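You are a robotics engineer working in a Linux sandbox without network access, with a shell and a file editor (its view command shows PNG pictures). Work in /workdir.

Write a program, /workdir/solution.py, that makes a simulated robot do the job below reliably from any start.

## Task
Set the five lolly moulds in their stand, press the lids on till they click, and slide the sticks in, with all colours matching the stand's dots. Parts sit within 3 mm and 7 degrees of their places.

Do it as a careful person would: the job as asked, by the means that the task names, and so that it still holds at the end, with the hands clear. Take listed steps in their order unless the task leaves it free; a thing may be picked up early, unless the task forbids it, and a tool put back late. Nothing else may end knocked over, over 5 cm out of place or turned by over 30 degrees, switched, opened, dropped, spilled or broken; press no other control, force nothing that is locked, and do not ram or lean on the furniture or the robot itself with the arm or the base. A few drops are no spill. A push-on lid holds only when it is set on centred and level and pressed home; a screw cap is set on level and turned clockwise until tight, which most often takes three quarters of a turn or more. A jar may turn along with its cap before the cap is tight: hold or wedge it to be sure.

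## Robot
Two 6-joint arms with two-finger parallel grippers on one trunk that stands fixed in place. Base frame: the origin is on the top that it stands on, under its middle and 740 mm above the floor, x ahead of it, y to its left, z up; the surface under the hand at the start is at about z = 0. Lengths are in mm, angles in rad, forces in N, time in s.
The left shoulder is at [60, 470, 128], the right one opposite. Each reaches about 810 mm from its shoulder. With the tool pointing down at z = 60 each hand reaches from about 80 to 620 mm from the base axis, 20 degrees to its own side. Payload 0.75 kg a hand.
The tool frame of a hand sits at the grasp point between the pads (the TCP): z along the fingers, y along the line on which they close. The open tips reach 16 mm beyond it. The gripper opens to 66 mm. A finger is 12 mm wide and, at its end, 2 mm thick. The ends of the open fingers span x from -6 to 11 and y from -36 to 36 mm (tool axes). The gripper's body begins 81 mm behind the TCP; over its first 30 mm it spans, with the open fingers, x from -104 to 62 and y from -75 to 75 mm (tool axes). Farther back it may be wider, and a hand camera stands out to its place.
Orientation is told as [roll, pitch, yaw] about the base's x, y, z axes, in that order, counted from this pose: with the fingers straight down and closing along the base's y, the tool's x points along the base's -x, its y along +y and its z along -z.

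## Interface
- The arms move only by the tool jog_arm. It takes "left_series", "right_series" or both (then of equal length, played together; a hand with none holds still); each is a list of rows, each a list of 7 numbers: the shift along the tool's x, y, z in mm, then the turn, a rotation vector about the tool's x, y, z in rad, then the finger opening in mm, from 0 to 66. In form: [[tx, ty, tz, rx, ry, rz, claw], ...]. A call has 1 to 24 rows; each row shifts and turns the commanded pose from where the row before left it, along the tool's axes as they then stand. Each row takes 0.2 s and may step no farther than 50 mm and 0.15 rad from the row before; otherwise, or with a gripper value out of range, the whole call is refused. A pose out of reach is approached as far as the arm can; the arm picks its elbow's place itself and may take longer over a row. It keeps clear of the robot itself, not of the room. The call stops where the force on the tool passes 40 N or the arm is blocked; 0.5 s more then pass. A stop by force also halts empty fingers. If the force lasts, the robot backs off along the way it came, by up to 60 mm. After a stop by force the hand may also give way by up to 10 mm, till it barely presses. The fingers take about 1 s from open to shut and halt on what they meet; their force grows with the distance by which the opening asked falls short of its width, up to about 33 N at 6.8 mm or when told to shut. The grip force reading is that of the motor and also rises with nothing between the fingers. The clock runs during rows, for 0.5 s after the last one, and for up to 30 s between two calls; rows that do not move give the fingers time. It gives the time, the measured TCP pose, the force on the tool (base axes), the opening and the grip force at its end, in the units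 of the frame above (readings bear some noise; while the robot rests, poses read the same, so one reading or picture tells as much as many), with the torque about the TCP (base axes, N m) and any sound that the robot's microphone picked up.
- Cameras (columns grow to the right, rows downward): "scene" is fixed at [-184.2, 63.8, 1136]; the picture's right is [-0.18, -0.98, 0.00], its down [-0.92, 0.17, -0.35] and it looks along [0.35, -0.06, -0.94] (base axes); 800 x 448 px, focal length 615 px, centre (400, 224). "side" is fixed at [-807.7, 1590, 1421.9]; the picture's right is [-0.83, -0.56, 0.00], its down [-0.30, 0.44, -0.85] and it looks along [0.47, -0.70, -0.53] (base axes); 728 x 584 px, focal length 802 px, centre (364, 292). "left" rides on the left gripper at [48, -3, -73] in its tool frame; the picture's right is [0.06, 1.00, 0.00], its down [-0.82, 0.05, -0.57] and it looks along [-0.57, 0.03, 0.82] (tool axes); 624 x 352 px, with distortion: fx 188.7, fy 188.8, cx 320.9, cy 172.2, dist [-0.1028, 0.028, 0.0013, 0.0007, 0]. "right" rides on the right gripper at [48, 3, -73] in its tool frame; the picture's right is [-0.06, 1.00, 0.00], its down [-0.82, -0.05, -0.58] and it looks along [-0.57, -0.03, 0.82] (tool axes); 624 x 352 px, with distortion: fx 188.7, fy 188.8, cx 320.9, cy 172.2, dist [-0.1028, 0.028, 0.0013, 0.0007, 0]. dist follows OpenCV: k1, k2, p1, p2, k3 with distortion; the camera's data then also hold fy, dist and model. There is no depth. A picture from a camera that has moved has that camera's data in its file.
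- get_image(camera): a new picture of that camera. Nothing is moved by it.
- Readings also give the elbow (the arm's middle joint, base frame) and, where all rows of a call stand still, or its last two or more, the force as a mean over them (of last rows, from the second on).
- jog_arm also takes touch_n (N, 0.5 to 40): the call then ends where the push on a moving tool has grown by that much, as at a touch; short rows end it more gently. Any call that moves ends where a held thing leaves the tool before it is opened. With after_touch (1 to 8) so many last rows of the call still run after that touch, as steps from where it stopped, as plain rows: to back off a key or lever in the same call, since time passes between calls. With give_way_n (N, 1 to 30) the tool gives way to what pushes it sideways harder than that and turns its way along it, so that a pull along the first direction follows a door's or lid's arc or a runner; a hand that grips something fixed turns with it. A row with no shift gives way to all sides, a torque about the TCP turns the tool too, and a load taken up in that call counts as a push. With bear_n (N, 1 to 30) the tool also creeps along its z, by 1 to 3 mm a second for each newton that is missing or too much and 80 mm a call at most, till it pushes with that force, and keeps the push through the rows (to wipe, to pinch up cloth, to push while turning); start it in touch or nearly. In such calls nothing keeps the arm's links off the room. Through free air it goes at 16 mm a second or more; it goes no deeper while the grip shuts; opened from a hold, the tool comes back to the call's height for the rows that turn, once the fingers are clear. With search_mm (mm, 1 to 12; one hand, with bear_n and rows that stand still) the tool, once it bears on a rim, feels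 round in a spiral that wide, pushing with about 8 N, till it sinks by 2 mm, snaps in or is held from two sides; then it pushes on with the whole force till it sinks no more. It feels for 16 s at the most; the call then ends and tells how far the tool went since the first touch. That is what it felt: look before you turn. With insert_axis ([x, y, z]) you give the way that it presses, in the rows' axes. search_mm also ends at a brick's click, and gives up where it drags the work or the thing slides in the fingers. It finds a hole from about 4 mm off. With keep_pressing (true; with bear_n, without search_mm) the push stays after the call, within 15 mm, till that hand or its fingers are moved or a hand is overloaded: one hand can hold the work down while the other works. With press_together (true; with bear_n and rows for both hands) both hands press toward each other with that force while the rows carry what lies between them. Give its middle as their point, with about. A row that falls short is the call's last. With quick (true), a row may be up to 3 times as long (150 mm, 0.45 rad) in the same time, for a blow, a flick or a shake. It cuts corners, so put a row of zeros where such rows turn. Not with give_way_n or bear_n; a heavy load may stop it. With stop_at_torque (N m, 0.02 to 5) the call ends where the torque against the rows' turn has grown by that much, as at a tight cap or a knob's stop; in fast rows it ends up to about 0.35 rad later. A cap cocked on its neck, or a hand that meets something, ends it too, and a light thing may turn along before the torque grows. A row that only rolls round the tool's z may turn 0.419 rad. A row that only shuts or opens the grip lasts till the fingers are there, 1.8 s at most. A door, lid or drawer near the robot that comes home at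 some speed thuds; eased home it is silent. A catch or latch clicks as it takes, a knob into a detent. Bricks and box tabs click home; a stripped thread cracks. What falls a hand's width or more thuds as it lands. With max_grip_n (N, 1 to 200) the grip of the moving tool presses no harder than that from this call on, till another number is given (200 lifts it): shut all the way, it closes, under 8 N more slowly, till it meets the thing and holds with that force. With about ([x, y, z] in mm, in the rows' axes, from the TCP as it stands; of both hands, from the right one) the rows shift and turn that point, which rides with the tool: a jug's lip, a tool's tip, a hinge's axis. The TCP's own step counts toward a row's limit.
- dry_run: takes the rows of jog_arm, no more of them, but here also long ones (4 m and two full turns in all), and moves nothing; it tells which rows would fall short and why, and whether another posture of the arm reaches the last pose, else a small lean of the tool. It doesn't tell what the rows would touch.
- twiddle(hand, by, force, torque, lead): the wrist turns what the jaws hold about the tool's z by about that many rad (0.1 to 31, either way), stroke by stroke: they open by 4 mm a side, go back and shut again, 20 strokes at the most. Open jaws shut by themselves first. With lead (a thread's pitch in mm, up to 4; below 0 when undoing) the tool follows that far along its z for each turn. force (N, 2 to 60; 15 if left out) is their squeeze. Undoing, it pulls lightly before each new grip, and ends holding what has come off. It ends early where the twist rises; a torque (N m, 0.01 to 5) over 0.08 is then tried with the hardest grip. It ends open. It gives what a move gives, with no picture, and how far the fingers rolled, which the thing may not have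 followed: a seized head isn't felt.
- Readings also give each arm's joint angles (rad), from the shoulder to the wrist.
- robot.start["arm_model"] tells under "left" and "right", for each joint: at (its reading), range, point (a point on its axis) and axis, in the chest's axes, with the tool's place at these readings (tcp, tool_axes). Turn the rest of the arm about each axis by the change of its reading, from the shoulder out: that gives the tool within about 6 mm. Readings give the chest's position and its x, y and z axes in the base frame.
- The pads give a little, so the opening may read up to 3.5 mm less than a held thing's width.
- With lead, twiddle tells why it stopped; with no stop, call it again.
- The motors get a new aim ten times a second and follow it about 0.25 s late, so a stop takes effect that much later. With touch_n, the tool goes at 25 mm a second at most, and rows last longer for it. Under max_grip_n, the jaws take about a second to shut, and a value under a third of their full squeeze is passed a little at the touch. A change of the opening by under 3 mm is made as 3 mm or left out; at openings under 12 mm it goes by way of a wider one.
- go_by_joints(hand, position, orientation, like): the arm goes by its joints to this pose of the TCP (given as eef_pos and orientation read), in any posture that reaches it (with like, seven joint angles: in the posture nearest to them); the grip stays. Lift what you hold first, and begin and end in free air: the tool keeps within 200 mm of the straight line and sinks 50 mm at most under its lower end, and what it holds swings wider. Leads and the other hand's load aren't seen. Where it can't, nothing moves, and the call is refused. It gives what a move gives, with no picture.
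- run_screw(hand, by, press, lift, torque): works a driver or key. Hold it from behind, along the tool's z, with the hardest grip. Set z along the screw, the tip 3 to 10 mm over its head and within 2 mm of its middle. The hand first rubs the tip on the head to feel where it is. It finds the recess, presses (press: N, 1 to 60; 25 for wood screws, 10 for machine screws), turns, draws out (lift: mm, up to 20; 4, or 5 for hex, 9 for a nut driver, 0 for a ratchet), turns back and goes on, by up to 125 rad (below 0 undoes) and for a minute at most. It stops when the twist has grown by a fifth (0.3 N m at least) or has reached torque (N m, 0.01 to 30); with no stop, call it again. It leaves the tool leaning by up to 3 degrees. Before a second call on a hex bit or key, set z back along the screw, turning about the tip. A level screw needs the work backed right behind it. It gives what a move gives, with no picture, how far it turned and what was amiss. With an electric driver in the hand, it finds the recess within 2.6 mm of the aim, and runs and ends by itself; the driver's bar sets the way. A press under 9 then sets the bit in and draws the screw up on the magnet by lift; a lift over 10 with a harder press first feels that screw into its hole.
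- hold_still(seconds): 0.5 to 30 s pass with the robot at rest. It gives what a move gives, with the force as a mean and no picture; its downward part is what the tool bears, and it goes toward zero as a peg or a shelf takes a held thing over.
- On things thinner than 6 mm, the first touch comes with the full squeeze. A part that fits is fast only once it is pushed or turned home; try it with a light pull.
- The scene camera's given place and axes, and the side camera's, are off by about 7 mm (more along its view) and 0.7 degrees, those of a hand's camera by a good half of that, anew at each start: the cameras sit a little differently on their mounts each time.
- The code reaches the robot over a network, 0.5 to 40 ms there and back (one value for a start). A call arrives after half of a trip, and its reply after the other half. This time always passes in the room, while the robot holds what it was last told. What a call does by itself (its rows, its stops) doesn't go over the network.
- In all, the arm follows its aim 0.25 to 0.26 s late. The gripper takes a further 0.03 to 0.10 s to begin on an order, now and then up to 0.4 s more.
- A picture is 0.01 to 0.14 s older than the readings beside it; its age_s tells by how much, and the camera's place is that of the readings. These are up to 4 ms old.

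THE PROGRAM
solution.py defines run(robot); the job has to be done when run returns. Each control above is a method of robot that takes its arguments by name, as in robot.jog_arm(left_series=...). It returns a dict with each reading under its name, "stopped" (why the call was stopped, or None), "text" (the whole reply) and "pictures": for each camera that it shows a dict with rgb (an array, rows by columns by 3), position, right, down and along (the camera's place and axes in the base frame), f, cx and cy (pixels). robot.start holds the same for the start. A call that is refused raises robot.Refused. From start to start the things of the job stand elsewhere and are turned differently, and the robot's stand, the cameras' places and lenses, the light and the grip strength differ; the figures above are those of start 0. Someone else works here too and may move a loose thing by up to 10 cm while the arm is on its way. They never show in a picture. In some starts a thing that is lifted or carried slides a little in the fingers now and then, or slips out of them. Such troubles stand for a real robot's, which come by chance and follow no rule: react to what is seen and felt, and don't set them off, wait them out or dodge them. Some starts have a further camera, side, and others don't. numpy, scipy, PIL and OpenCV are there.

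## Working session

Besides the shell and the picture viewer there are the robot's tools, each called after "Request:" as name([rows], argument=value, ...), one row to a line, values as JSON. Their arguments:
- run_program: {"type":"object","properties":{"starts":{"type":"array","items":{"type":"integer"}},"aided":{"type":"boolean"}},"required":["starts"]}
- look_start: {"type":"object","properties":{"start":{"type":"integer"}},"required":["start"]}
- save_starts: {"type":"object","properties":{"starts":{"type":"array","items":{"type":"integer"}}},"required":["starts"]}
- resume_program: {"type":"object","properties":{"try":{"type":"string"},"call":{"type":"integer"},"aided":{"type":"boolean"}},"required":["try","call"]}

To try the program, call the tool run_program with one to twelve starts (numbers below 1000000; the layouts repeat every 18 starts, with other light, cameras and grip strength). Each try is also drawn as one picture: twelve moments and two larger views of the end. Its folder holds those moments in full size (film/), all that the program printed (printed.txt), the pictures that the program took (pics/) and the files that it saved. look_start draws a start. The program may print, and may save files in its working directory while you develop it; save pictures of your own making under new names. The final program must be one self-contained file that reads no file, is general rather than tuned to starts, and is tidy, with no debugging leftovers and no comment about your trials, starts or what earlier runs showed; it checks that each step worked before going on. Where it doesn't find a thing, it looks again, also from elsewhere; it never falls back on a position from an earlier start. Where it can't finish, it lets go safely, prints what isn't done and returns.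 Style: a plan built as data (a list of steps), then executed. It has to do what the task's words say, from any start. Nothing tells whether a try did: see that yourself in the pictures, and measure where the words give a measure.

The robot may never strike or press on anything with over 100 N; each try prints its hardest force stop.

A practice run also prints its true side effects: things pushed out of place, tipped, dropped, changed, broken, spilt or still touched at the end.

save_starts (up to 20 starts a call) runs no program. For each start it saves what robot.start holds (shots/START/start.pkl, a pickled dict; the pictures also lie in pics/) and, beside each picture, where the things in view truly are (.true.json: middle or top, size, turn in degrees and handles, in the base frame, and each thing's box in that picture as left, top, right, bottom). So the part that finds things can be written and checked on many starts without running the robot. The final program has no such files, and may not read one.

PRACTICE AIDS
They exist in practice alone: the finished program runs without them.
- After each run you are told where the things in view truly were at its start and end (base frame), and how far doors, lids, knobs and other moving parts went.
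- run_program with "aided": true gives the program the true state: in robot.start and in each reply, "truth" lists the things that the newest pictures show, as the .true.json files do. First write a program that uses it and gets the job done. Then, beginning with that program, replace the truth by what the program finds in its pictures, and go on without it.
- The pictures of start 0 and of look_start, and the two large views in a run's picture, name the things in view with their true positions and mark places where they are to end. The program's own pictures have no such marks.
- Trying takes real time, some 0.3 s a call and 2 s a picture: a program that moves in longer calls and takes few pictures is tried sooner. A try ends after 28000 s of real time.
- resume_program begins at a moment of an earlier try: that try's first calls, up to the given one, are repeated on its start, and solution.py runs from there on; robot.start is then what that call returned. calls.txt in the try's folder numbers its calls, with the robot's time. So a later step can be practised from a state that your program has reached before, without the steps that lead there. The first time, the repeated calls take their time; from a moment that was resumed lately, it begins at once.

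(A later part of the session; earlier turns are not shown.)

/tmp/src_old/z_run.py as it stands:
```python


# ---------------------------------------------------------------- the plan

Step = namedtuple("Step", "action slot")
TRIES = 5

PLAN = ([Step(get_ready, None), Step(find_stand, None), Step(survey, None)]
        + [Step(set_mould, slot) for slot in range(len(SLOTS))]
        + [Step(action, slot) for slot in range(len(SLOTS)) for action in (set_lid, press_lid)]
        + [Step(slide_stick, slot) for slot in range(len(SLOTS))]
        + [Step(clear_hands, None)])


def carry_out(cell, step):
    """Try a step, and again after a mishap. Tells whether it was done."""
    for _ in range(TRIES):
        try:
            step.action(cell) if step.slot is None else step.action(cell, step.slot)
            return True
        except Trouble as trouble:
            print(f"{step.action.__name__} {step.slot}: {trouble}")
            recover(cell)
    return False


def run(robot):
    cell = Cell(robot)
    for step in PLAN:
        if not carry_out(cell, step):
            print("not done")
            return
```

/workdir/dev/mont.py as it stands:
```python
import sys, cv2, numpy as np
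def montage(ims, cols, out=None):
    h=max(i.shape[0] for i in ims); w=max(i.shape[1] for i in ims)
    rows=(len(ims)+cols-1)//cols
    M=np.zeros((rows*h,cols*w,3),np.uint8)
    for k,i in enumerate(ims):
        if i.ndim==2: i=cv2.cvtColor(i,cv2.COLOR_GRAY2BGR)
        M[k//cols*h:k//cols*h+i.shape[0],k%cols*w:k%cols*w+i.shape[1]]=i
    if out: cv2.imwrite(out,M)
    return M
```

```bash
cd /workdir && cat src/j_fitting.py src/z_run.py
```

```text
# ---------------------------------------------------------------- fitting the parts

# How a part sits: on what, how far its origin is above that one's, how far it sinks after it enters, and its lowest point.
Seat = namedtuple("Seat", "under height depth lowest")
SEATS = {"mould": Seat(None, STAND_TOP + COLLAR, MOULD_LENGTH - COLLAR, -MOULD_LENGTH),
         "lid": Seat("mould", -4.5, 4.5, 0.0),
         "stick": Seat("lid", LID_FLOOR + HANDLE, STICK_LENGTH - HANDLE, -STICK_LENGTH)}
PRESS_GRIP = pose((PAD, 0, 16 + LID_FLOOR), FROM_TOP)       # a lid, when the fingertips stand in its tray
SEAT_VIEWS = [(-0.8, 0.45, -0.8), (-0.8, 0.45, 0.8), (0.8, 0.4, 0.0)]     # turn, lean and its heading, from the arm's bearing


def seat_pose(cell, name, slot):
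    seat = SEATS[name]
    base = cell.placed[seat.under, slot].pose if seat.under else cell.stand.pose @ shift(y=SLOTS[slot])
    return base @ shift(z=seat.height)


def move_stand(cell, T):
    for part in cell.placed.values():
        part.pose = T @ inv(cell.stand.pose) @ part.pose
    cell.stand.pose = T


def locate_stand(cell, view):
    """Refine the stand's pose, and with it that of all it holds. Tells whether it was seen."""
    result = fit(STAND_FACE, cell.stand.pose, [view], leeway(3, 2, 0.02), 6, behind=cell.screens(cell.stand),
                 frame=cell.stand.pose @ shift(z=STAND_TOP))
    if result.match > 0.6:
        move_stand(cell, result.pose)
    return result.match > 0.6


def seek_stand(cell):
    """Find the stand again by its dots."""
    for aside in (0, 110, -110):
        for view in cell.views_over(cell.right, apply(cell.stand.pose, (0, aside, 0))[:2], 260, STAND_TOP):
            place, pairs = match_dots(find_spots(view), cell.hues)
            if pairs:
                move_stand(cell, place)
                if locate_stand(cell, view):
                    return


def locate_seated(cell, part, slot, view, within=2.0):
    """Refine the pose of a part that should be in its seat. Tells whether it is seen there."""
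    seat = seat_pose(cell, part.kind.name, slot)
    result = fit(part.kind.shape, seat, [view], leeway(1.5, 1, 0.03, 0.01), 4, part.colour, cell.screens(part))
    off = to_vector(inv(seat) @ result.pose)
    seen = result.match > 0.6 and result.count > 40 and norm(off[:3] * [1, 1, 0.6]) < within and norm(off[3:]) < 0.07
    if seen:
        part.pose, part.lost = seat @ pose((*off[:2], 0), rz(off[5])), False
    return seen


def is_seated(cell, part, slot, here=False):
    """Whether the part is seen in its seat, from where the hand is or else from elsewhere."""
    target = seat_pose(cell, part.kind.name, slot)[:3, 3]
    for way in [None] * here + SEAT_VIEWS:
        view = cell.view_of(cell.right, target, 150, *way) if way else cell.right.look()
        if view:
            locate_stand(cell, view)
            if locate_seated(cell, part, slot, view, 4.0 if part.kind is STICK else 2.4):
                return True
    return False


def has_room(cell, seated):
    """Whether the right hand can bring what it holds down to this pose of the tool, and open there."""
    arm = cell.right
    return (all(arm.solve(shift(z=lift) @ seated, 0.1) is not None for lift in (0, 40))
            and gap(apply(seated, hand_points(arm.width + 8)), cell.around(arm)) > -3)


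def plan_insertion(cell, name, slot):
    """Which way round to set the held part, and the hand's pose from which to see both it and its seat."""
    arm, depth, choices = cell.right, SEATS[name].depth, []
    for half, (lift, aside) in product((np.eye(4), HALF_TURN), ((38, 45), (24, 45), (24, 20))):
        seated = seat_pose(cell, name, slot) @ half @ inv(arm.load.grip)
        watch = shift(z=depth + lift) @ seated @ shift(x=-aside)
        joints = [arm.solve(T, 0.1) for T in (shift(z=depth + 24) @ seated, watch)]
        if all(q is not None for q in joints) and has_room(cell, seated):
            room = gap(apply(watch, hand_points(arm.width, arm.load)), cell.around(arm))
            choices.append((min(room, 12) / 2 + (lift + aside) / 20 - abs(joints[0][5]), half, watch))
    if not choices:
        put_down(cell, arm)
        raise Trouble(f"the {name} was not held so that it reaches its seat")
    return max(choices, key=lambda choice: choice[0])[1:]


def insert(cell, part, slot):
    """Lower the part that the right hand holds into its seat. Tells whether it went in; if not, it is lifted off again."""
    arm, name = cell.right, part.kind.name
    seat = SEATS[name]
    half, watch = plan_insertion(cell, name, slot)
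    tool_at = lambda height: seat_pose(cell, name, slot) @ half @ shift(z=height) @ inv(arm.load.grip)
    height_now = lambda: (inv(seat_pose(cell, name, slot)) @ arm.tool @ arm.load.grip)[2, 3]
    cell.travel(arm, watch)
    view = look_at_hold(cell, arm)
    if part.kind is LID and is_flipped(part, view.tool @ arm.load.grip, view):
        arm.load = Load(part, arm.load.grip @ LID_FLIP)
        raise Trouble(f"the {part} is upside down")
    if not any([locate_stand(cell, view), seat.under and locate_seated(cell, cell.placed[seat.under, slot], slot, view)]):
        seek_stand(cell)
        return False
    if not has_room(cell, tool_at(0)):
        return False
    arm.move(tool_at(seat.depth + 22), pace=20)
    arm.move(tool_at(seat.depth + 5), pace=10, rest=1)
    arm.settle(tool_at(seat.depth + 4), 0.9, apply(arm.load.grip, (0, 0, seat.lowest)), tries=4)
    stages = [(seat.depth - 8, 5, 5.2), (seat.depth - 22, 7, 7), (-3, 10, 7)]       # height, pace, by how much it may trail
    for height, pace, trail in stages if seat.depth > 22 else stages[:1]:
        arm.move(tool_at(height), pace, rest=1, free=False)
        if height_now() > height + trail and "snap" not in arm.heard:
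            arm.move(tool_at(seat.depth + 22), pace=10, free=False)
            return False
    return True


def place(cell, part, slot):
    """Bring a part into its seat. One that was lost right over it may have dropped in by itself."""
    over_seat = norm((part.pose - seat_pose(cell, part.kind.name, slot))[:2, 3]) < 30
    if not (over_seat and held_part(cell) is not part and is_seated(cell, part, slot)):
        fetch(cell, part)
        if not any(insert(cell, part, slot) for _ in range(3)):
            raise Trouble(f"the {part} does not go into its seat")
        let_go(cell.right)
        if not is_seated(cell, part, slot, here=part.kind is not STICK):    # from above, a stick is lost against its lid
            part.lost = True
            raise Trouble(f"the {part} is not in its seat")
    cell.placed[part.kind.name, slot] = part


def set_mould(cell, slot):
    """Take the mould that is hardest to get at first, while the stand is still low."""
    def urgency(mould):
        ranked = [] if held_part(cell) or mould.lost else rank_grips(cell, mould)
        return mould is held_part(cell), mould.lost, -ranked[0][0] if ranked else -np.inf

    place(cell, max(cell.loose(MOULD), key=urgency), slot)


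def set_lid(cell, slot):
    place(cell, *cell.loose(LID, cell.colours[slot]), slot)


def press_lid(cell, slot):
    """Press on the lid's tray with the fingertips, ever harder, till it clicks. One that does not is set on anew."""
    if ("lid", slot) not in cell.placed:
        set_lid(cell, slot)
    arm, lid = cell.right, cell.placed["lid", slot]
    twins = [lid.pose @ half @ inv(PRESS_GRIP) for half in (np.eye(4), HALF_TURN)]
    T = min(twins, key=lambda twin: np.inf if (q := arm.solve(twin, 0.1)) is None else abs(q[5] - arm.joints[5]))
    arm.opening = 13.0
    for most in (31, 36):
        cell.travel(arm, T @ shift(z=-30))
        arm.move(T @ shift(z=-11), pace=10, rest=1)
        arm.settle(T @ shift(z=-10), 1.8, tries=3)
        with suppress(Trouble):     # a stop by force only ends the pressing
            for depth in (6, 11, 15, 18, 21, 24, 27, 30):
                arm.move(T @ shift(z=depth), pace=8, rest=2, free=False)
                if "snap" in arm.heard or arm.reply["right_wrist_force"][2] > most:
                    break
        arm.move(T @ shift(z=-40), pace=15, free=False)
        if "snap" in arm.heard:
            arm.heard = ""
            return
    del cell.placed["lid", slot]
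    fetch(cell, lid)
    raise Trouble(f"the {lid} did not click")


def slide_stick(cell, slot):
    place(cell, *cell.loose(STICK, cell.colours[slot]), slot)


def clear_hands(cell):
    for arm in cell.arms:
        cell.park(arm)


def recover(cell):
    """Note what has left the fingers, and draw the hands back into free air."""
    reply = cell.robot.hold_still(seconds=1.5)
    for arm in cell.arms:
        arm.note(reply)
        if arm.load and arm.width < 5:
            arm.lose_load()
        if not arm.load and not arm.opening:
            arm.grip(max(arm.width + 8, 30))
    if cell.left.load and cell.right.load:
        let_go(cell.left, 20, 70)
    arms = sorted(cell.arms, key=lambda arm: arm.load is not None)
    for arm in arms:
        for _ in range(4):
            points = apply(arm.tool, hand_points(arm.width, arm.load))
            if min(gap(points, cell.around(arm)), points[:, 2].min() - 20) < ROOMY:
                with suppress(Trouble):
                    arm.move(shift(z=25) @ arm.tool if arm.load else arm.tool @ shift(z=-25), pace=13, free=False)
    for arm in arms + arms[:1]:
        with suppress(Trouble):
            cell.park(arm)
            arm.reset_aim()


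def set_aside(cell):
    """Put down whatever is held."""
    for arm in cell.arms:
        if arm.load:
            put_down(cell, arm)


# ---------------------------------------------------------------- the plan

Step = namedtuple("Step", "title action arguments")
TRIES = 8


def per_slot(*entries):
    return [Step(title.format(slot + 1), action, (slot,)) for slot in range(len(SLOTS)) for title, action in entries]


PLAN = [Step("raise the hands", get_ready, ()),
        Step("find the stand and its colours", find_stand, ()),
        Step("find the parts", survey, ()),
        *per_slot(("set mould {} in the stand", set_mould)),
        *per_slot(("set lid {} on its mould", set_lid), ("press lid {} till it clicks", press_lid)),
        *per_slot(("slide stick {} in", slide_stick)),
        Step("draw the hands clear", clear_hands, ())]


def attempt(cell, title, action, arguments=()):
    """Tells whether the action went through."""
    try:
        action(cell, *arguments)
        return True
    except (Trouble, cell.robot.Refused) as trouble:
        print(f"{title}: {trouble}")
        return False


def carry_out(cell, step):
    """Try a step, and again after a mishap, now and then with a new grip. Tells whether it was done."""
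    for count in range(1, TRIES + 1):
        if attempt(cell, *step):
            return True
        attempt(cell, "draw back", recover)
        if count % 4 == 0 and not attempt(cell, "put the part down", set_aside):
            attempt(cell, "draw back", recover)
    return False


def run(robot):
    cell = Cell(robot)
    for done, step in enumerate(PLAN):
        if not carry_out(cell, step):
            attempt(cell, "draw the hands clear", clear_hands)
            print("Not done:", "; ".join(step.title for step in PLAN[done:]))
            return
    print("All five lolly moulds stand in their places with lids clicked on and sticks in.")
```

```bash
cd /workdir && cat src/d_vision.py src/e_stand.py
```

```text
# ---------------------------------------------------------------- pictures

HUES = {"red": 0.0, "orange": 25.0, "yellow": 47.0, "green": 122.0, "blue": 220.0}
HUE_LIMITS = (-40.0, 11.0, 36.0, 75.0, 170.0, 260.0)
FINGER_OUTLINE = np.array([(-1, 0, 16), (9.5, 0, 16), (17.6, 18, -25), (23, 30, -33), (25, 140, -33), (-70, 140, -60),
                           (-70, 4, -60), (-21, 4.5, -48), (-14, 3, -25), (-1, 0, 16)])   # as the camera sees it, y from the pad


def name_hue(hue):
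    index = np.searchsorted(HUE_LIMITS, (hue + 60) % 360 - 60) - 1
    return list(HUES)[index] if 0 <= index < len(HUES) else None


def white_balance(pictures):
    """Gains that make the commonest near-grey tone of these pictures grey."""
    pixels = np.concatenate([p[:130:4, ::4].reshape(-1, 3) for p in pictures]).astype(float)
    pixels = np.log(pixels[(pixels.min(1) > 45) & (pixels.max(1) < 250)])
    tints, cast = pixels - pixels.mean(1, keepdims=True), np.zeros(3)
    for reach in (0.25, 0.15, 0.08, 0.05):
        near = norm(tints - cast) < reach
        cast = np.median(tints[near], axis=0) if near.any() else cast
    return np.exp(-cast)


class View:
    """A hand camera's picture, with where the camera truly was."""

    def __init__(self, picture, arm):
        self.raw, self.read, self.side, self.width = picture["rgb"], arm.read, arm.side, arm.width
        self.focal = np.array([picture["f"], picture.get("fy", picture["f"])])
        self.centre = np.array([picture["cx"], picture["cy"]]) - 0.5
        self.lens = np.array(picture.get("dist", np.zeros(5)), float)
        self.size = np.array(self.raw.shape[1::-1])
        self.grey = cv2.GaussianBlur(self.raw.min(2).astype(np.float32), (0, 0), 0.6)
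        self.update(arm)

    def update(self, arm):
        """Take over the arm's newest calibration."""
        self.tool = forward(self.side, self.read + arm.offsets)
        self.camera = self.tool @ arm.mount
        self.eye = self.camera[:3, 3]
        self.rgb = cv2.GaussianBlur(self.raw.astype(np.float32) * arm.white.astype(np.float32), (0, 0), 0.6)
        self.hue, _, self.value = cv2.split(cv2.cvtColor(self.rgb, cv2.COLOR_RGB2HSV))
        self.strength = (self.value - self.rgb.min(2)) / (self.value + 15)
        self.tints, self.clear = {}, np.ones(self.raw.shape[:2], np.uint8)
        outline = np.linspace(FINGER_OUTLINE[:-1], FINGER_OUTLINE[1:], 8, axis=1).reshape(-1, 3) + [0, self.width / 2, 0]
        for s in (1, -1):
            pixels = self.lens_map(apply(inv(arm.mount), outline * [1, s, 1]))
            cv2.fillPoly(self.clear, [np.round(pixels).astype(np.int32)], 0)
        self.clear[-22:] = 0
        self.clear = cv2.erode(self.clear, np.ones((5, 5), np.uint8), borderValue=0)

    def lens_map(self, points):
        xy = points[..., :2] / np.maximum(points[..., 2:], 1e-3)
        xy = xy * np.minimum(1, 2.8 / np.maximum(norm(xy), 1e-9))[..., None]
        x, y = xy[..., 0], xy[..., 1]
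        k1, k2, p1, p2, k3 = self.lens
        r2 = x * x + y * y
        gain = 1 + r2 * (k1 + r2 * (k2 + r2 * k3))
        bent = np.stack([x * gain + 2 * p1 * x * y + p2 * (r2 + 2 * x * x), y * gain + p1 * (r2 + 2 * y * y) + 2 * p2 * x * y], -1)
        return bent * self.focal + self.centre

    def project(self, points):
        return self.lens_map(apply(inv(self.camera), points))

    def rays(self, pixels):
        K = np.array([[self.focal[0], 0, self.centre[0]], [0, self.focal[1], self.centre[1]], [0, 0, 1]])
        xy = cv2.undistortPointsIter(np.asarray(pixels, float).reshape(-1, 1, 2), K, self.lens, None, None, (3, 40, 1e-7))
        return unit(np.c_[xy[:, 0], np.ones(len(xy))]) @ self.camera[:3, :3].T

    def at_height(self, pixels, z):
        rays = self.rays(pixels)
        return self.eye + rays * ((z - self.eye[2]) / np.minimum(rays[:, 2], -0.05))[:, None]

    def sample(self, image, pixels, how=cv2.INTER_LINEAR):
        flat = np.asarray(pixels, np.float32).reshape(-1, 2)
        padded = np.resize(flat, (-(-len(flat) // 1024) or 1, 1024, 2))
        values = cv2.remap(image, padded, None, how)
        return values.reshape(-1, *image.shape[2:])[:len(flat)].reshape(np.shape(pixels)[:-1] + image.shape[2:])

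    def shows(self, pixels):
        return self.sample(self.clear, pixels, cv2.INTER_NEAREST) > 0

    def tint(self, colour):
        """How much each pixel is of this colour, from 0 to 1. With no colour: how light and grey it is."""
        if colour not in self.tints:
            if colour is None:
                share = 3.5 * np.log(self.rgb.min(2) + 25) - 0.6 * np.log(261 - self.grey)
            else:
                index, hue = list(HUES).index(colour), (self.hue + 60) % 360 - 60
                inside = np.minimum(hue - HUE_LIMITS[index], HUE_LIMITS[index + 1] - hue)
                palest = 0.38 if colour == "orange" else 0.12       # wood has the same hue
                share = np.clip(0.7 + inside / 8, 0, 1) * np.clip((self.strength - palest) / (0.72 - palest), 0, 1)
            self.tints[colour] = share.astype(np.float32)
        return self.tints[colour]

    def sees(self, points, things, margin=1.2):
        """Which points lie in the picture, and behind neither the fingers nor these things."""
        seen = self.shows(self.project(points))
        for thing in things:
            to_own = inv(thing.pose)
            seen[seen] = ~thing.kind.shape.hides(apply(to_own, points[seen]), apply(to_own, self.eye), margin=margin)
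        return seen

    def normals(self, edges, T):
        """The edges' outward normals in the picture, and how many pixels of edge each stands for, up to one."""
        points = apply(T, edges.points)
        along, out = (self.project(points + 0.1 * v @ T[:3, :3].T) - self.project(points) for v in (edges.tangents, edges.outward))
        normals = unit(along[:, ::-1] * [1, -1])
        return normals * np.where(np.sum(normals * out, 1) < 0, -1, 1)[:, None], np.minimum(norm(along) * 20, 1)

    def outline(self, shape, T, behind=()):
        """The shape's edges that show, with their pixels, normals and weights."""
        edges = shape.edges(apply(inv(T), self.eye))
        seen = self.sees(apply(T, edges.points), behind)
        edges = Edges(*(column[seen] for column in edges))
        return edges, self.project(apply(T, edges.points)), *self.normals(edges, T)

    def find_edges(self, pixels, normals, reach, outer, tint):
        """How far along each normal the likeliest few edges lie, and how plain they are."""
        steps = np.arange(-np.ceil(reach) - 2, np.ceil(reach) + 2.1, 0.5)
        lines = pixels[:, None] + steps[None, :, None] * normals[:, None]
        profile = self.sample(self.rgb, lines, cv2.INTER_CUBIC)
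        change = profile[:, 2:] - profile[:, :-2]
        grey = change.mean(2, keepdims=True)
        slope = norm(grey + 1.8 * (change - grey))
        contrast = slope / (profile[:, 1:-1].mean(2) + 40)
        before, here, after = slope[:, 2:-4], slope[:, 3:-3], slope[:, 4:-2]
        plain = np.clip((contrast[:, 3:-3] - 0.015) / 0.07, 0, 1) * ((here >= before) & (here > after))
        plain *= self.shows(lines[:, 4:-4])
        if tint is not None:
            share = self.sample(tint, lines)
            drop = np.clip(2.5 * (share[:, :-8] - share[:, 8:]), 0.15, 1)
            plain *= np.where(outer[:, None], drop, np.clip(2 * (share[:, :-8] + share[:, 8:]), 0.15, 1))
        score = plain * (1 + np.minimum(contrast[:, 3:-3], 0.5)) * np.exp(-0.5 * (steps[4:-4] / reach) ** 2)
        best = (np.arange(len(pixels))[:, None], np.argsort(-score, axis=1)[:, :4])
        curve = np.minimum(before[best] - 2 * here[best] + after[best], -1e-6)
        return steps[4:-4][best[1]] + np.clip(0.25 * (before[best] - after[best]) / curve, -0.3, 0.3), plain[best]


Fit = namedtuple("Fit", "pose match count")


def best_step(slopes, gaps, plains, weights, done, draws):
    """The step, in units of the leeway, that lays the outline on most of the edges found, and the share that it meets.

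    It starts from no step and from `draws` random handfuls of edges, and narrows these down while it refines them.
    """
    def solve(trust):
        normal = (slopes.T * trust.sum(2)[:, None]) @ slopes + np.eye(6)
        return np.linalg.solve(normal, ((trust * gaps).sum(2) @ slopes - done)[..., None])[..., 0]

    odds = weights[:, None] * plains
    drawn = np.random.default_rng(0).random((draws, *odds.shape)) < 5 * odds / (odds.sum() + 1e-9)
    steps = np.r_[np.zeros((1, 6)), solve(drawn)]
    for scale, keep in ((3.0, 40), (2.0, 16), (1.5, 8), (1.2, 4), (1.0, 1), (1.0, 1)):
        trust = odds / (1 + ((gaps - (steps @ slopes.T)[..., None]) / scale) ** 2) ** 2
        merits = trust.max(2).sum(1) / weights.sum() - 0.006 * norm(steps + done) ** 2
        trust = trust[np.argsort(-merits)[:keep]]
        steps = solve(trust * (trust == trust.max(2, keepdims=True)))
    met = np.minimum(2 * plains, 1) * (np.abs(gaps - (slopes @ steps[0])[:, None]) < 1.0)
    return steps[0], weights @ met.max(1) / weights.sum()


def fit(shape, guess, views, leeway, reach, colour=None, behind=(), frame=None):
    """Fit a shape's edges to pictures, seeking them at first within `reach` mm of the guess.

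    `leeway` is how far the pose may be from `guess`, along and about the axes of `frame` (its own if not given).
    The result tells the share of the edges that were found, and their number. White on white counts half.
    """
    frame = guess if frame is None else frame
    leeway = np.maximum(leeway, 1e-5)
    placed = lambda change: frame @ from_vector(change * leeway) @ inv(frame) @ guess
    change = np.zeros(6)
    for within, draws in ((reach, 400), (0.7 * reach, 300), (2, 0), (1, 0)):
        T, found, washed_out = placed(change), [], 0.0
        for view in views:
            edges, pixels, normals, weights = view.outline(shape, T, behind)
            if len(pixels):
                span = np.clip(within * view.focal[0] / norm(apply(T, edges.points.mean(0)) - view.eye), 1.6, 24)
                moved = [view.project(apply(placed(change + step), edges.points)) for step in np.eye(6) * 0.01]
                slopes = np.stack([np.sum((there - pixels) * normals, 1) for there in moved], 1) * 100
                found.append((slopes, *view.find_edges(pixels, normals, span, edges.outer, colour and view.tint(colour)), weights))
                blank = np.min([view.sample(view.grey, pixels + side * normals) for side in (-2, 0, 2)], axis=0) > 246
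                washed_out += weights @ (blank & (found[-1][2].max(1) < 0.2)) if colour is None else 0
        if not found:
            return Fit(T, 0.0, 0)
        slopes, gaps, plains, weights = map(np.concatenate, zip(*found))
        step, match = best_step(slopes, gaps, plains, weights, change, draws)
        change = change + step
    return Fit(from_vector(to_vector(placed(change))), match + 0.5 * washed_out / weights.sum(), weights.sum())


def leeway(across, up=0.0, turn=0.0, lean=0.0):
    return np.array([across, across, up, lean, lean, turn])


# ---------------------------------------------------------------- the stand, and calibrating by its dots

STAND_TOP = 84.0
SLOTS = np.array([100.0, 50.0, 0.0, -50.0, -100.0])
DOT_RADIUS = 5.8
DOTS = np.array([(x, y, STAND_TOP) for y in SLOTS for x in (-34.5, 34.5)])
DOT_MARKS = [Mark((DOT_RADIUS, DOT_RADIUS, DOT_RADIUS, STAND_TOP), dot[:2], 1.2) for dot in DOTS]
SLOT_MARKS = [Mark((21.75, 12.75, 4.6, STAND_TOP), (0, y), 2.5) for y in SLOTS]
STAND_FACE = Shape([], DOT_MARKS + SLOT_MARKS)

STAND = Kind("stand", Shape([Loft((44, 135, 1, 0), (44, 135, 1, STAND_TOP), 8)]),
             [box((-44, 44), (-135, 135), (0, STAND_TOP)), box((-50, 50), (-135, 135), (0, 3))])

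Spot = namedtuple("Spot", "pixel hue place")


def find_spots(view):
    """Round patches of colour that would be about a dot's size at the height of the stand's top."""
    spots = []
    for level in (0.2, 0.33, 0.45):
        count, labels, boxes, _ = cv2.connectedComponentsWithStats(((view.strength > level) & (view.value > 45)).astype(np.uint8))
        for k in range(1, count):
            x, y, w, h, area = boxes[k]
            if not 10 < area < 1500 or min(x, y) < 4 or x + w + 4 > view.size[0] or y + h + 4 > view.size[1]:
                continue
            window = np.s_[y - 4:y + h + 4, x - 4:x + w + 4]
            core = (labels[window] == k).astype(np.uint8)
            near, around = (cv2.dilate(core, np.ones((n, n), np.uint8)) > 0 for n in (5, 7))
            if not view.clear[window][near].all():
                continue
            tone = view.rgb[window] - view.rgb[window].mean(2, keepdims=True)
            inner = (core > 0) & (view.strength[window] >= np.median(view.strength[window][core > 0]))
            ground = np.median(tone[around & ~near], axis=0)
            own = np.median(tone[inner], axis=0) - ground
            share = np.clip((tone[near] - ground) @ own / (own @ own + 1e-6), 0, 1)
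            pixels = np.argwhere(near)[:, ::-1] + [x - 4, y - 4]
            if share.sum() < 8:
                continue
            middle = share @ pixels / share.sum()
            places = view.at_height(np.r_[[middle], pixels[share > 0.5]], STAND_TOP)
            radii = 2 * np.sqrt(np.abs(np.linalg.eigvalsh(np.cov(places[1:, :2].T)))) if len(places) > 4 else np.zeros(2)
            if 0.7 * DOT_RADIUS < radii[0] and radii[1] < min(1.45 * DOT_RADIUS, 1.45 * radii[0]) \
                    and all(norm(middle - spot.pixel) > 4 for spot in spots):
                hue = np.median((view.hue[window][inner] + 60) % 360 - 60)
                spots.append(Spot(middle, hue, places[0]))
    return spots


def match_dots(spots, hues=None):
    """The stand's pose and which spot is which dot, from a pair of like spots and those that line up with it.

    Without the slots' hues, every slot has to show a dot.
    """
    places, seen = np.array([spot.place for spot in spots]), np.array([spot.hue for spot in spots])
    best = (0, None, {})
    for a in range(len(spots)):
        for b in range(len(spots)):
            span = places[b] - places[a]
            if span[0] <= 0 or not 55 < norm(span) < 85 or abs(seen[a] - seen[b]) > 14:
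                continue
            for slot in range(len(SLOTS)):
                R, size = rz(heading(span)), norm(span) / (DOTS[1, 0] - DOTS[0, 0])
                expected = places[a] + size * (DOTS - DOTS[2 * slot]) @ R.T
                gaps = norm(expected[:, None] - places[None]) / (5 + 0.13 * norm(expected - places[a]))[:, None]
                if hues is not None:
                    gaps += np.abs(np.repeat(hues, 2)[:, None] - seen[None]) > np.where(seen < 80, 12, 35)
                pairs = {dot: spots[k] for dot, k in enumerate(gaps.argmin(1)) if gaps[dot, k] < 1}
                score = len(pairs) - gaps.min(1)[list(pairs)].sum() / 4
                if score > best[0] and (hues is not None or len({dot // 2 for dot in pairs}) == len(SLOTS)):
                    middle = np.mean([spot.place - R @ DOTS[dot] for dot, spot in pairs.items()], axis=0)
                    best = (score, pose(middle * [1, 1, 0], R), pairs)
    return best[1:] if len(best[2]) >= (7 if hues is None else 4) else (None, {})


def calibrate(arms, sightings, stand):
    """Find the arms' joint offsets, their cameras' mounts and the stand's pose from views of the dots.

    Gives the stand's pose and the median miss in pixels.
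    """
    per_arm = np.r_[np.full(6, 0.05), np.full(3, 4.0), np.full(3, 0.006)]
    scale = np.r_[200.0, 200.0, 0.5, np.tile(per_arm, len(arms))]

    def unpack(values):
        values = values * scale
        own = {arm.side: (v[:6], from_vector(v[6:]) @ arm.given_mount) for arm, v in zip(arms, values[3:].reshape(-1, 12))}
        return stand @ pose((*values[:2], 0), rz(values[2])), own

    def misses(values):
        place, own = unpack(values)
        found = []
        for view, pairs in sightings:
            offsets, mount = own[view.side]
            dots = apply(inv(forward(view.side, view.read + offsets) @ mount) @ place, DOTS[list(pairs)])
            found.append(view.lens_map(dots) - [spot.pixel for spot in pairs.values()])
        return np.r_[np.concatenate(found).ravel(), 0.2 * values]

    values = np.r_[np.zeros(3), np.concatenate([np.r_[arm.offsets, np.zeros(6)] for arm in arms])] / scale
    for loss, tolerance in (("soft_l1", 2.0), ("cauchy", 0.5)):
        values = least_squares(misses, values, loss=loss, f_scale=tolerance, max_nfev=40).x
    place, own = unpack(values)
    for arm in arms:
        arm.offsets, arm.mount = own[arm.side]
    return place, np.median(np.abs(misses(values)[:-len(values)]))
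```

```bash
cd /workdir && cat src/f_finding.py; cat dev/lib.py dev/tail_run.py dev/ed.py dev/fm.py; ls runs | tail -15
```

```text
# ---------------------------------------------------------------- finding things

# A way for a part to rest: its pose when its middle is over the origin, the turn after which it looks the same
# again, and the height and half sizes of the patch that it makes when seen from above.
Rest = namedtuple("Rest", "kind pose period height half")
QUARTER_TURN = turned(rz(np.pi / 2))
MOULD_LYING = Rest(MOULD, pose((0, 0, 12), rx(0.07 - np.pi / 2)) @ shift(z=MOULD_LENGTH / 2), 2 * np.pi, 21.0, (20, 42.5))
LID_UPRIGHT = Rest(LID, np.eye(4), np.pi, 12.0, (27, 18))
LID_UPSIDE_DOWN = LID_UPRIGHT._replace(pose=LID_FLIP)       # from afar it passes for an upright one
STICK_STANDING = Rest(STICK, shift(z=STICK_TOP), np.pi, 97.0, (12, 7))
RESTS = [MOULD_LYING, LID_UPRIGHT, STICK_STANDING,
         Rest(MOULD, pose((0, 0, 20.6), rx(0.085 - np.pi / 2)) @ shift(z=MOULD_LENGTH / 2) @ QUARTER_TURN, 2 * np.pi, 34.0, (13, 42.5)),
         Rest(MOULD, shift(z=MOULD_LENGTH), np.pi, 80.0, (23, 14)),
         Rest(LID, pose((0, 0, 17), rx(-np.pi / 2)) @ shift(z=-LID_HEIGHT / 2), 2 * np.pi, 26.0, (27, 11)),
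         Rest(STICK, pose((0, 0, 5), rx(-np.pi / 2)) @ shift(z=HANDLE / 2), 2 * np.pi, 8.0, (10, 22)),
         Rest(STICK, pose((0, 0, 10), rx(-np.pi / 2)) @ shift(z=HANDLE / 2) @ QUARTER_TURN, 2 * np.pi, 16.0, (6, 22))]
CARD_LEANING = pose((0, 0, 3), ry(-np.pi / 3)) @ shift(x=148.5)
TABLE = np.array([(-60.0, -660.0), (660.0, 300.0)])


def grid(low, high, step):
    xs, ys = (np.arange(a, b + step / 2, step) for a, b in zip(low, high))
    return np.stack(np.meshgrid(xs, ys, [0.0], indexing="ij"), -1)[:, :, 0]


def patches(rest, colour, views, behind, region):
    """Poses at which these views, laid over one another from above, show the part's patch; the plainest first."""
    step = 2.5
    points = grid(*region, step) + [0, 0, rest.height]
    rises, count = np.zeros((2, *points.shape[:2])), np.zeros(points.shape[:2])
    for view in views:
        seen = view.sees(points.reshape(-1, 3), behind).reshape(count.shape)
        weight = seen * unit(view.eye - points)[..., 2].clip(0) ** 4
        rise = 8 * np.array(np.gradient(cv2.GaussianBlur(view.sample(view.tint(colour), view.project(points)), (0, 0), 0.8)))
        rises += weight * rise / np.maximum(np.hypot(*rise), 1)
        count += weight
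    rises /= count + 0.08
    inflow = -(np.gradient(rises[0], axis=0) + np.gradient(rises[1], axis=1)).astype(np.float32)
    turns, size = np.arange(0, np.pi, np.pi / 18), step * np.ceil(np.hypot(*rest.half) / step)
    window = grid((-size, -size), (size, size), step)
    masks = [np.clip(0.5 + (rest.half - np.abs(window @ rz(turn))[..., :2]).min(2) / step, 0, 1) for turn in turns]
    scores = np.array([cv2.filter2D(inflow, -1, mask) for mask in masks]) * step / (4 * sum(rest.half))
    plain, width = scores.max(0), 2 * int(1.5 * min(rest.half) / step) + 1
    peaks = np.argwhere((plain > 0.2) & (plain == cv2.dilate(plain, np.ones((width, width), np.uint8))))
    peaks = sorted(map(tuple, peaks), key=lambda peak: -plain[peak])
    return [pose(points[i, j] * [1, 1, 0], rz(turns[scores[:, i, j].argmax()])) for i, j in peaks]


def best_views(views, place, behind, count=3):
    """The views that show this place from nearest and most from above."""
    about = place + np.array([(0, 0, 0), (18, 0, 0), (-18, 0, 0), (0, 18, 0), (0, -18, 0)])
    merits = [view.sees(about, behind).mean() ** 2 * (view.eye - place)[2] / norm(view.eye - place) ** 2.5 for view in views]
    return [views[k] for k in np.argsort(merits)[::-1][:count] if merits[k] > 0.25 * max(merits)]


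def fit_resting(rest, guess, views, colour, behind):
    middle = guess @ inv(rest.pose) @ shift(z=rest.height)
    shape = Shape(STICK.shape.solids[:1]) if rest is STICK_STANDING else rest.kind.shape     # the holder hides the blade
    return fit(shape, guess, views, leeway(6, 2, 0.15, 0.01), 8, colour, behind, frame=middle)


def possible(kind, fits, things):
    """Those fits in which a part is not inside one of these things, the best attested first."""
    return sorted((result for result in fits if gap(apply(result.pose, box_points(kind.boxes[0])), things) > -8),
                  key=lambda result: -result.match * result.count / (result.count + 40))


def find(rest, colour, views, behind, region=TABLE, most=1):
    """Parts that rest in this way, as fits, the best first. The hands differ a little on places, so each looks alone."""
    fits, found = [], []
    for own in filter(None, ([view for view in views if view.side == side] for side in MIRROR)):
        for place in patches(rest, colour, own, behind, region)[:most + 2]:
            showing = best_views(own, apply(place, (0, 0, rest.height)), behind)
            twins = [place @ rest.pose, place @ HALF_TURN @ rest.pose][:round(rest.period / np.pi)]
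            fits += [fit_resting(rest, twin, showing, colour, behind) for twin in twins if showing]
    for result in possible(rest.kind, fits, behind):
        place = result.pose @ inv(rest.pose)
        if result.match > 0.52 and result.count > 30 and all(apart(other.pose @ inv(rest.pose), place)[0] > 2 * min(rest.half) for other in found):
            found.append(result)
    return found[:most]


def find_card(views, stand):
    """The instruction card, which leans back somewhere beyond the stand and is lighter than what surrounds it."""
    middle = apply(stand.pose, (220, 0, 0))
    views = best_views(views, middle + [40, 0, 70], [stand], 6)
    poses = [pose(middle, rz(turn)) @ CARD_LEANING for turn in np.arange(-0.24, 0.25, 0.03)]
    shifts = grid((-150, -160), (110, 160), 7.0).reshape(-1, 3)
    rim, outward = (column[::2] for column in (CARD.shape.solids[0].top, CARD.shape.solids[0].normals))
    total, count = np.zeros((2, len(poses), len(shifts)))
    for k, T in enumerate(poses):
        for view in views:
            inner, outer = (view.project(apply(T, rim + side * outward) + shifts[:, None]) for side in (-6, 6))
            seen = view.shows(inner) & view.shows(outer)
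            total[k] += np.sum(seen * np.clip(2 * (view.sample(view.tint(None), inner) - view.sample(view.tint(None), outer)), -1, 1), 1)
            count[k] += seen.sum(1)
    scores = total / (count + 20)
    turn, move = np.unravel_index(scores.argmax(), scores.shape)
    T = pose(shifts[move]) @ poses[turn]
    result = fit(CARD.shape, T, views, leeway(8, 1, 0.04, 0.005), 12, frame=T @ inv(CARD_LEANING))
    return Thing(CARD, result.pose) if scores.max() > 0.3 else None


def find_sticks(views, behind):
    """The holder and the sticks in it, from the row that the plainest sticks make."""
    seats = np.array([(0, k * STICK_PITCH, 0) for k in range(-2, 3)])
    tops = [result.pose[:3, 3] * [1, 1, 0] for colour in HUES for result in find(STICK_STANDING, colour, views, behind)]
    best = (0.0, None, None)
    for a, b in combinations(tops, 2):
        steps = round(norm(b - a) / STICK_PITCH)
        for first in range(len(seats) - steps) if steps and abs(norm(b - a) - steps * STICK_PITCH) < 4 else ():
            R = rz(heading(b - a) - np.pi / 2)
            T = pose((a + b - R @ (seats[first] + seats[first + steps])) / 2, R)
            handles = apply(T, seats + [0, 0, STICK_TOP - 8])
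            showing = best_views(views, handles[2], behind, 4)
            tints = np.array([sum(view.sample(view.tint(colour), view.project(handles)) * view.sees(handles, behind)
                                  for view in showing) for colour in HUES]) / max(len(showing), 1)
            colours, places = linear_sum_assignment(-tints)
            best = max(best, (tints[colours, places].mean(), T, places), key=lambda entry: entry[0])
    score, T, places = best
    if score < 0.45:
        return None, []
    misses = [(seat, top) for seat in seats for top in apply(inv(T), tops) if norm(top - seat) < 8]
    slope, offset = np.polyfit([seat[1] for seat, _ in misses], [top[0] for _, top in misses], 1)
    T = T @ pose((offset, np.mean([top[1] - seat[1] for seat, top in misses]), 0), rz(-slope))
    return Thing(HOLDER, T), [Thing(STICK, T @ pose(seats[k]) @ STICK_STANDING.pose, colour) for colour, k in zip(HUES, places)]
exec(open('/workdir/dev/core.py').read())
class R0:
    class Refused(Exception): pass
    def dry_run(s,**k): return {'text':''}
def cell_of(f):
    c=undump('/workdir/runs/'+f,globals(),R0()); c.robot=c.right.robot; c.misses=Counter()
    c.holder=[t for t in c.fixtures if t.kind is HOLDER][0]
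    return c
def case(run,ck,base=0):
    c=cell_of('%s/ck/%d.pkl'%(run,ck)); _,V=views_of(run,'%s/ck/%d.pkl'%(run,ck),base)
    p=([p for p in c.parts if p.lost]+[None])[0]; ns=[n for n in V if n>ck]
    return c,p,V,ns
def calls(run,a,b,side='right',base=0):
    for n,(m,k,r) in enumerate(records('/workdir/runs/'+run),base):
        if a<=n<=b and not isinstance(r,str): print(n,m,r.get(side+'_eef_pos'),r.get(side+'_orientation'),r.get(side+'_joint angles'),r.get(side+'_wrist_force'),len(k.get(side+'_series',[])),r['text'][:300] if m=='dry_run' or 'reach' in r['text'] else '')
def run(robot):
    cell=begin(robot,RESUME); first=getattr(cell,'step',0); t0=time.time()
    G=globals(); att0=attempt
    def att1(cell,title,action,arguments=()):
        def act(*a):
            try: action(*a)
            except Exception as e: note('TROUBLE',title,repr(e),[f.name for f in traceback.extract_tb(e.__traceback__)][1:]); raise
        ok=att0(cell,title,act,arguments)
        if title=='draw back': ckpt(cell,'recovered')
        return ok
    G['attempt']=att1
    for k,step in enumerate(PLAN):
        if k<first: continue
        cell.step=k
        if k>2: ckpt(cell,'%s t=%d'%(step.title,time.time()-t0))
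        if not carry_out(cell,step): print('NOT DONE',step.title); return
    print('ALL DONE')
def sub(f,a,b,n=1):
    s=open('/workdir/src/'+f+'.py').read(); assert s.count(a)>=1,(f,a); open('/workdir/src/'+f+'.py','w').write(s.replace(a,b) if n==0 else s.replace(a,b,n))
def between(f,a,b,new):
    s=open('/workdir/src/'+f+'.py').read(); i=s.index(a); j=s.index(b,i) if b else len(s); open('/workdir/src/'+f+'.py','w').write(s[:i]+new+s[j:])
import sys,glob,cv2
sys.path.insert(0,'/workdir/dev')
from mont import montage
run=glob.glob('/workdir/runs/'+sys.argv[1]+'*')[0]; ims=[]
for a in sys.argv[2:]:
    n,_,k=a.partition(':'); fs=sorted(glob.glob(run+'/fits/%04d_*'%int(n))); ims+=[cv2.imread(f) for f in (fs[:int(k)] if k else fs)]
montage(ims,min(len(ims),6),'/tmp/a.png')
021_start22
021_start33
022_start23
022_start24
023_start19
024_start36
024_start38
024_start40
024_start41
025_start42
025_start43
025_start44
025_start45
025_start46
025_start48
```

```bash
cd /workdir && cat dev/core.py dev/build.py; ls dev; grep -n "TROUBLE\|ckpt\|CK" runs/025_start45/log.txt | head -40; sed -n 1,60p runs/025_start45/printed.txt
```

```text
import glob,sys,pickle,os,time
sys.path.insert(0,'/workdir/dev')
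for f in sorted(glob.glob('/workdir/src/*.py')): exec(compile(open(f).read(),f,'exec'),globals())
from mont import montage
np.set_printoptions(precision=3,suppress=True,linewidth=200)
def draw(view,items,size=480,pad=10,behind=(),full=False,label=''):
    """items: list of (shape,T)"""
    U=[view.outline(s,T,behind) for s,T in items]; u=np.concatenate([x[1] for x in U]) if U else np.zeros((0,2))
    if full or len(u)==0: k=size/352; A=np.array([[k,0,0],[0,k,0]],float); wh=(int(624*k),size)
    else: c=(u.min(0)+u.max(0))/2; w=(u.max(0)-u.min(0)).max()+2*pad; k=size/w; A=np.array([[k,0,size/2-k*c[0]],[0,k,size/2-k*c[1]]]); wh=(size,size)
    src=view.raw[:,:,::-1].copy(); edge=cv2.dilate(view.clear,np.ones((3,3),np.uint8))-view.clear; src[edge>0]=(src[edge>0]*.5+[100,0,100]).astype(np.uint8)
    im=cv2.warpAffine(src,A,wh,flags=cv2.INTER_CUBIC)
    for e,u,n,w in U:
        for a,o in zip(u@A[:,:2].T+A[:,2],e.outer): cv2.circle(im,tuple(np.round(a*8).astype(int).tolist()),7 if full else 9,(0,255,0) if o else (255,255,0),-1,cv2.LINE_AA,3)
    cv2.putText(im,str(label),(5,size-8),0,.55,(0,0,0),4); cv2.putText(im,str(label),(5,size-8),0,.55,(0,255,255),1)
    return im
class Fake: pass
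def fake_arm(side,pic,T,width=66):
    a=Fake(); a.side=side; a.given_mount=a.mount=inv(T)@read_camera(pic); a.offsets=np.zeros(6); a.white=np.ones(3); a.width=width; a.read=inverse(side,T); return a
def survey(d):
    D=pickle.load(open(d+'/survey.pkl','rb')); arms={}
    for side,x in D['arms'].items():
        a=arms[side]=Fake(); a.__dict__.update(x); a.side=side; a.load=None
    V=[]
    for f in D['views']:
        a=arms[f['side']]; a.read=f['read']; a.width=f['width']; V.append(View(dict(f['pic'],rgb=cv2.imdecode(f['pic']['rgb'],1)),a))
    D['V']=V; D['arm']=arms; D['start']=int(d.split('start')[-1]); return D
def surveys(): return sorted([os.path.dirname(f) for f in glob.glob('/workdir/runs/*/survey.pkl')],key=lambda d:int(d.split('start')[-1]))
def truth(k):
    T={}
    for f in glob.glob(f'/workdir/shots/{k%18}/pics/*.true.json'):
        for t in __import__('json').load(open(f))['things']: T[(t['name'],tuple(t['centre']))]=t
    return list(T.values())
from harness import load,unpack,undump,Replay,End
def fmt(v): return '['+' '.join('%.1f'%x for x in v[:3])+' | '+' '.join('%.1f'%np.degrees(x) for x in v[3:])+']'
def records(d):
    f=open(d+'/rec.pkl','rb')
    while True:
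        try: yield pickle.load(f)
        except EOFError: return
class Views(dict):
    def __getitem__(s,n):
        a,r,w=dict.__getitem__(s,n); p=unpack(r)['pictures'][a.side]; a.read=inverse(a.side,read_camera(p)@inv(a.given_mount)); a.width=w; return View(p,a)
def views_of(run,ck=None,base=0):
    """call number -> View (made on demand), using the calibration of a checkpoint"""
    d=glob.glob('/workdir/runs/'+run+'*')[0]
    ck='/workdir/runs/'+ck if ck else sorted(glob.glob(d+'/ck/*.pkl'),key=lambda f:int(os.path.basename(f)[:-4]))[0]
    cell=undump(ck,globals(),None); out=Views(); width={'left':66,'right':66}
    for n,(m,k,r) in enumerate(records(d)):
        if isinstance(r,str): continue
        for s in width: width[s]=r.get(s+'_width',width[s])
        if m=='get_image' and k['camera'] in width: out[base+n]=(getattr(cell,k['camera']),r,width[k['camera']])
    return cell,out
"""python3 dev/build.py [tail.py [RESUME]]: concatenate src into solution.py, with a development tail if given."""
import glob,sys
s=''.join(open(f).read() for f in sorted(glob.glob('/workdir/src/*.py')))
if len(sys.argv)>1:
    s+='\n\nimport sys; sys.path.insert(0,"/workdir/dev")\nfrom harness import *\nnp.set_printoptions(precision=3,suppress=True,linewidth=200)\n'
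    s+='RESUME=%r\n'%(sys.argv[2] if len(sys.argv)>2 else None)+open('/workdir/dev/common_tail.py').read()+open(sys.argv[1]).read()
open('/workdir/solution.py','w').write(s)
__pycache__
ba0.pkl
ba0.py
ba1.py
ba2.py
build.py
c38.py
cal0.py
card.py
carve.py
common_tail.py
core.py
cov.py
cov2.py
d1.py
d2.py
d5.pkl
dims.py
dims1.py
ed.py
fits.py
fm.py
harness.py
held.pkl
j1.py
l1.py
lay.py
lib.py
lid1.py
lid2.py
lid3.py
lid4.py
mont.py
r1.py
rb.py
s1.py
s2.py
sc.py
se1.py
show.py
sight.pkl
st1.py
str1.py
t1.py
t10.py
t2.py
t3.py
t4.py
t5.py
t6.py
t7.py
t8.py
t9.py
tail_a.py
tail_drop.py
tail_run.py
tail_survey.py
u1.py
u2.py
u3.py
u4.py
u5.py
u6.py
v1.py
v2.py
v3.py
vis0.py
1:101 == ckpt set mould 1 in the stand t=104
17:138 == ckpt set mould 2 in the stand t=167
33:177 == ckpt set mould 3 in the stand t=220
59:218 TROUBLE set mould 3 in the stand Trouble('the mould was not held so that it reaches its seat') ['set_mould', 'place', '<genexpr>', 'insert', 'plan_insertion']
60:224 == ckpt recovered
177:292 TROUBLE set mould 3 in the stand Trouble('the mould could not be brought into the right hand') ['set_mould', 'place', 'fetch']
178:298 == ckpt recovered
273:366 TROUBLE set mould 3 in the stand Trouble('the mould could not be brought into the right hand') ['set_mould', 'place', 'fetch']
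274:372 == ckpt recovered
369:440 TROUBLE set mould 3 in the stand Trouble('the mould could not be brought into the right hand') ['set_mould', 'place', 'fetch']
370:446 == ckpt recovered
443:517 TROUBLE set mould 3 in the stand Trouble('the mould could not be brought into the right hand') ['set_mould', 'place', 'fetch']
444:523 == ckpt recovered
462:537 TROUBLE set mould 3 in the stand Trouble('stopped in row 5 (left hand): the held thing left the tool') ['set_mould', 'place', 'fetch', 'put_down', 'move', 'follow', 'send']
464:544 == ckpt recovered
481:600 == ckpt set mould 4 in the stand t=627
497:643 == ckpt set mould 5 in the stand t=681
513:685 == ckpt set lid 1 on its mould t=741
525:709 == ckpt press lid 1 till it clicks t=783
528:716 == ckpt set lid 2 on its mould t=796
540:741 == ckpt press lid 2 till it clicks t=838
543:748 == ckpt set lid 3 on its mould t=851
546:754 TROUBLE set lid 3 on its mould Trouble('the yellow lid is not where it was') ['set_lid', 'place', 'fetch', 'pick', 'locate']
547:761 == ckpt recovered
560:796 == ckpt press lid 3 till it clicks t=912
563:802 == ckpt set lid 4 on its mould t=921
576:824 == ckpt press lid 4 till it clicks t=962
578:829 == ckpt set lid 5 on its mould t=968
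581:836 TROUBLE set lid 5 on its mould Trouble('the right arm fell short') ['set_lid', 'place', 'fetch', 'pick', 'move', 'follow', 'send']
582:843 == ckpt recovered
594:863 == ckpt press lid 5 till it clicks t=1008
597:869 == ckpt slide stick 1 in t=1016
615:908 == ckpt slide stick 2 in t=1065
629:933 == ckpt slide stick 3 in t=1094
643:959 == ckpt slide stick 4 in t=1120
657:987 == ckpt slide stick 5 in t=1152
669:1009 == ckpt draw the hands clear t=1181
set mould 3 in the stand: the mould was not held so that it reaches its seat
set mould 3 in the stand: the mould could not be brought into the right hand
set mould 3 in the stand: the mould could not be brought into the right hand
set mould 3 in the stand: the mould could not be brought into the right hand
set mould 3 in the stand: the mould could not be brought into the right hand
set mould 3 in the stand: stopped in row 5 (left hand): the held thing left the tool
set lid 3 on its mould: the yellow lid is not where it was
set lid 5 on its mould: the right arm fell short
ALL DONE
```

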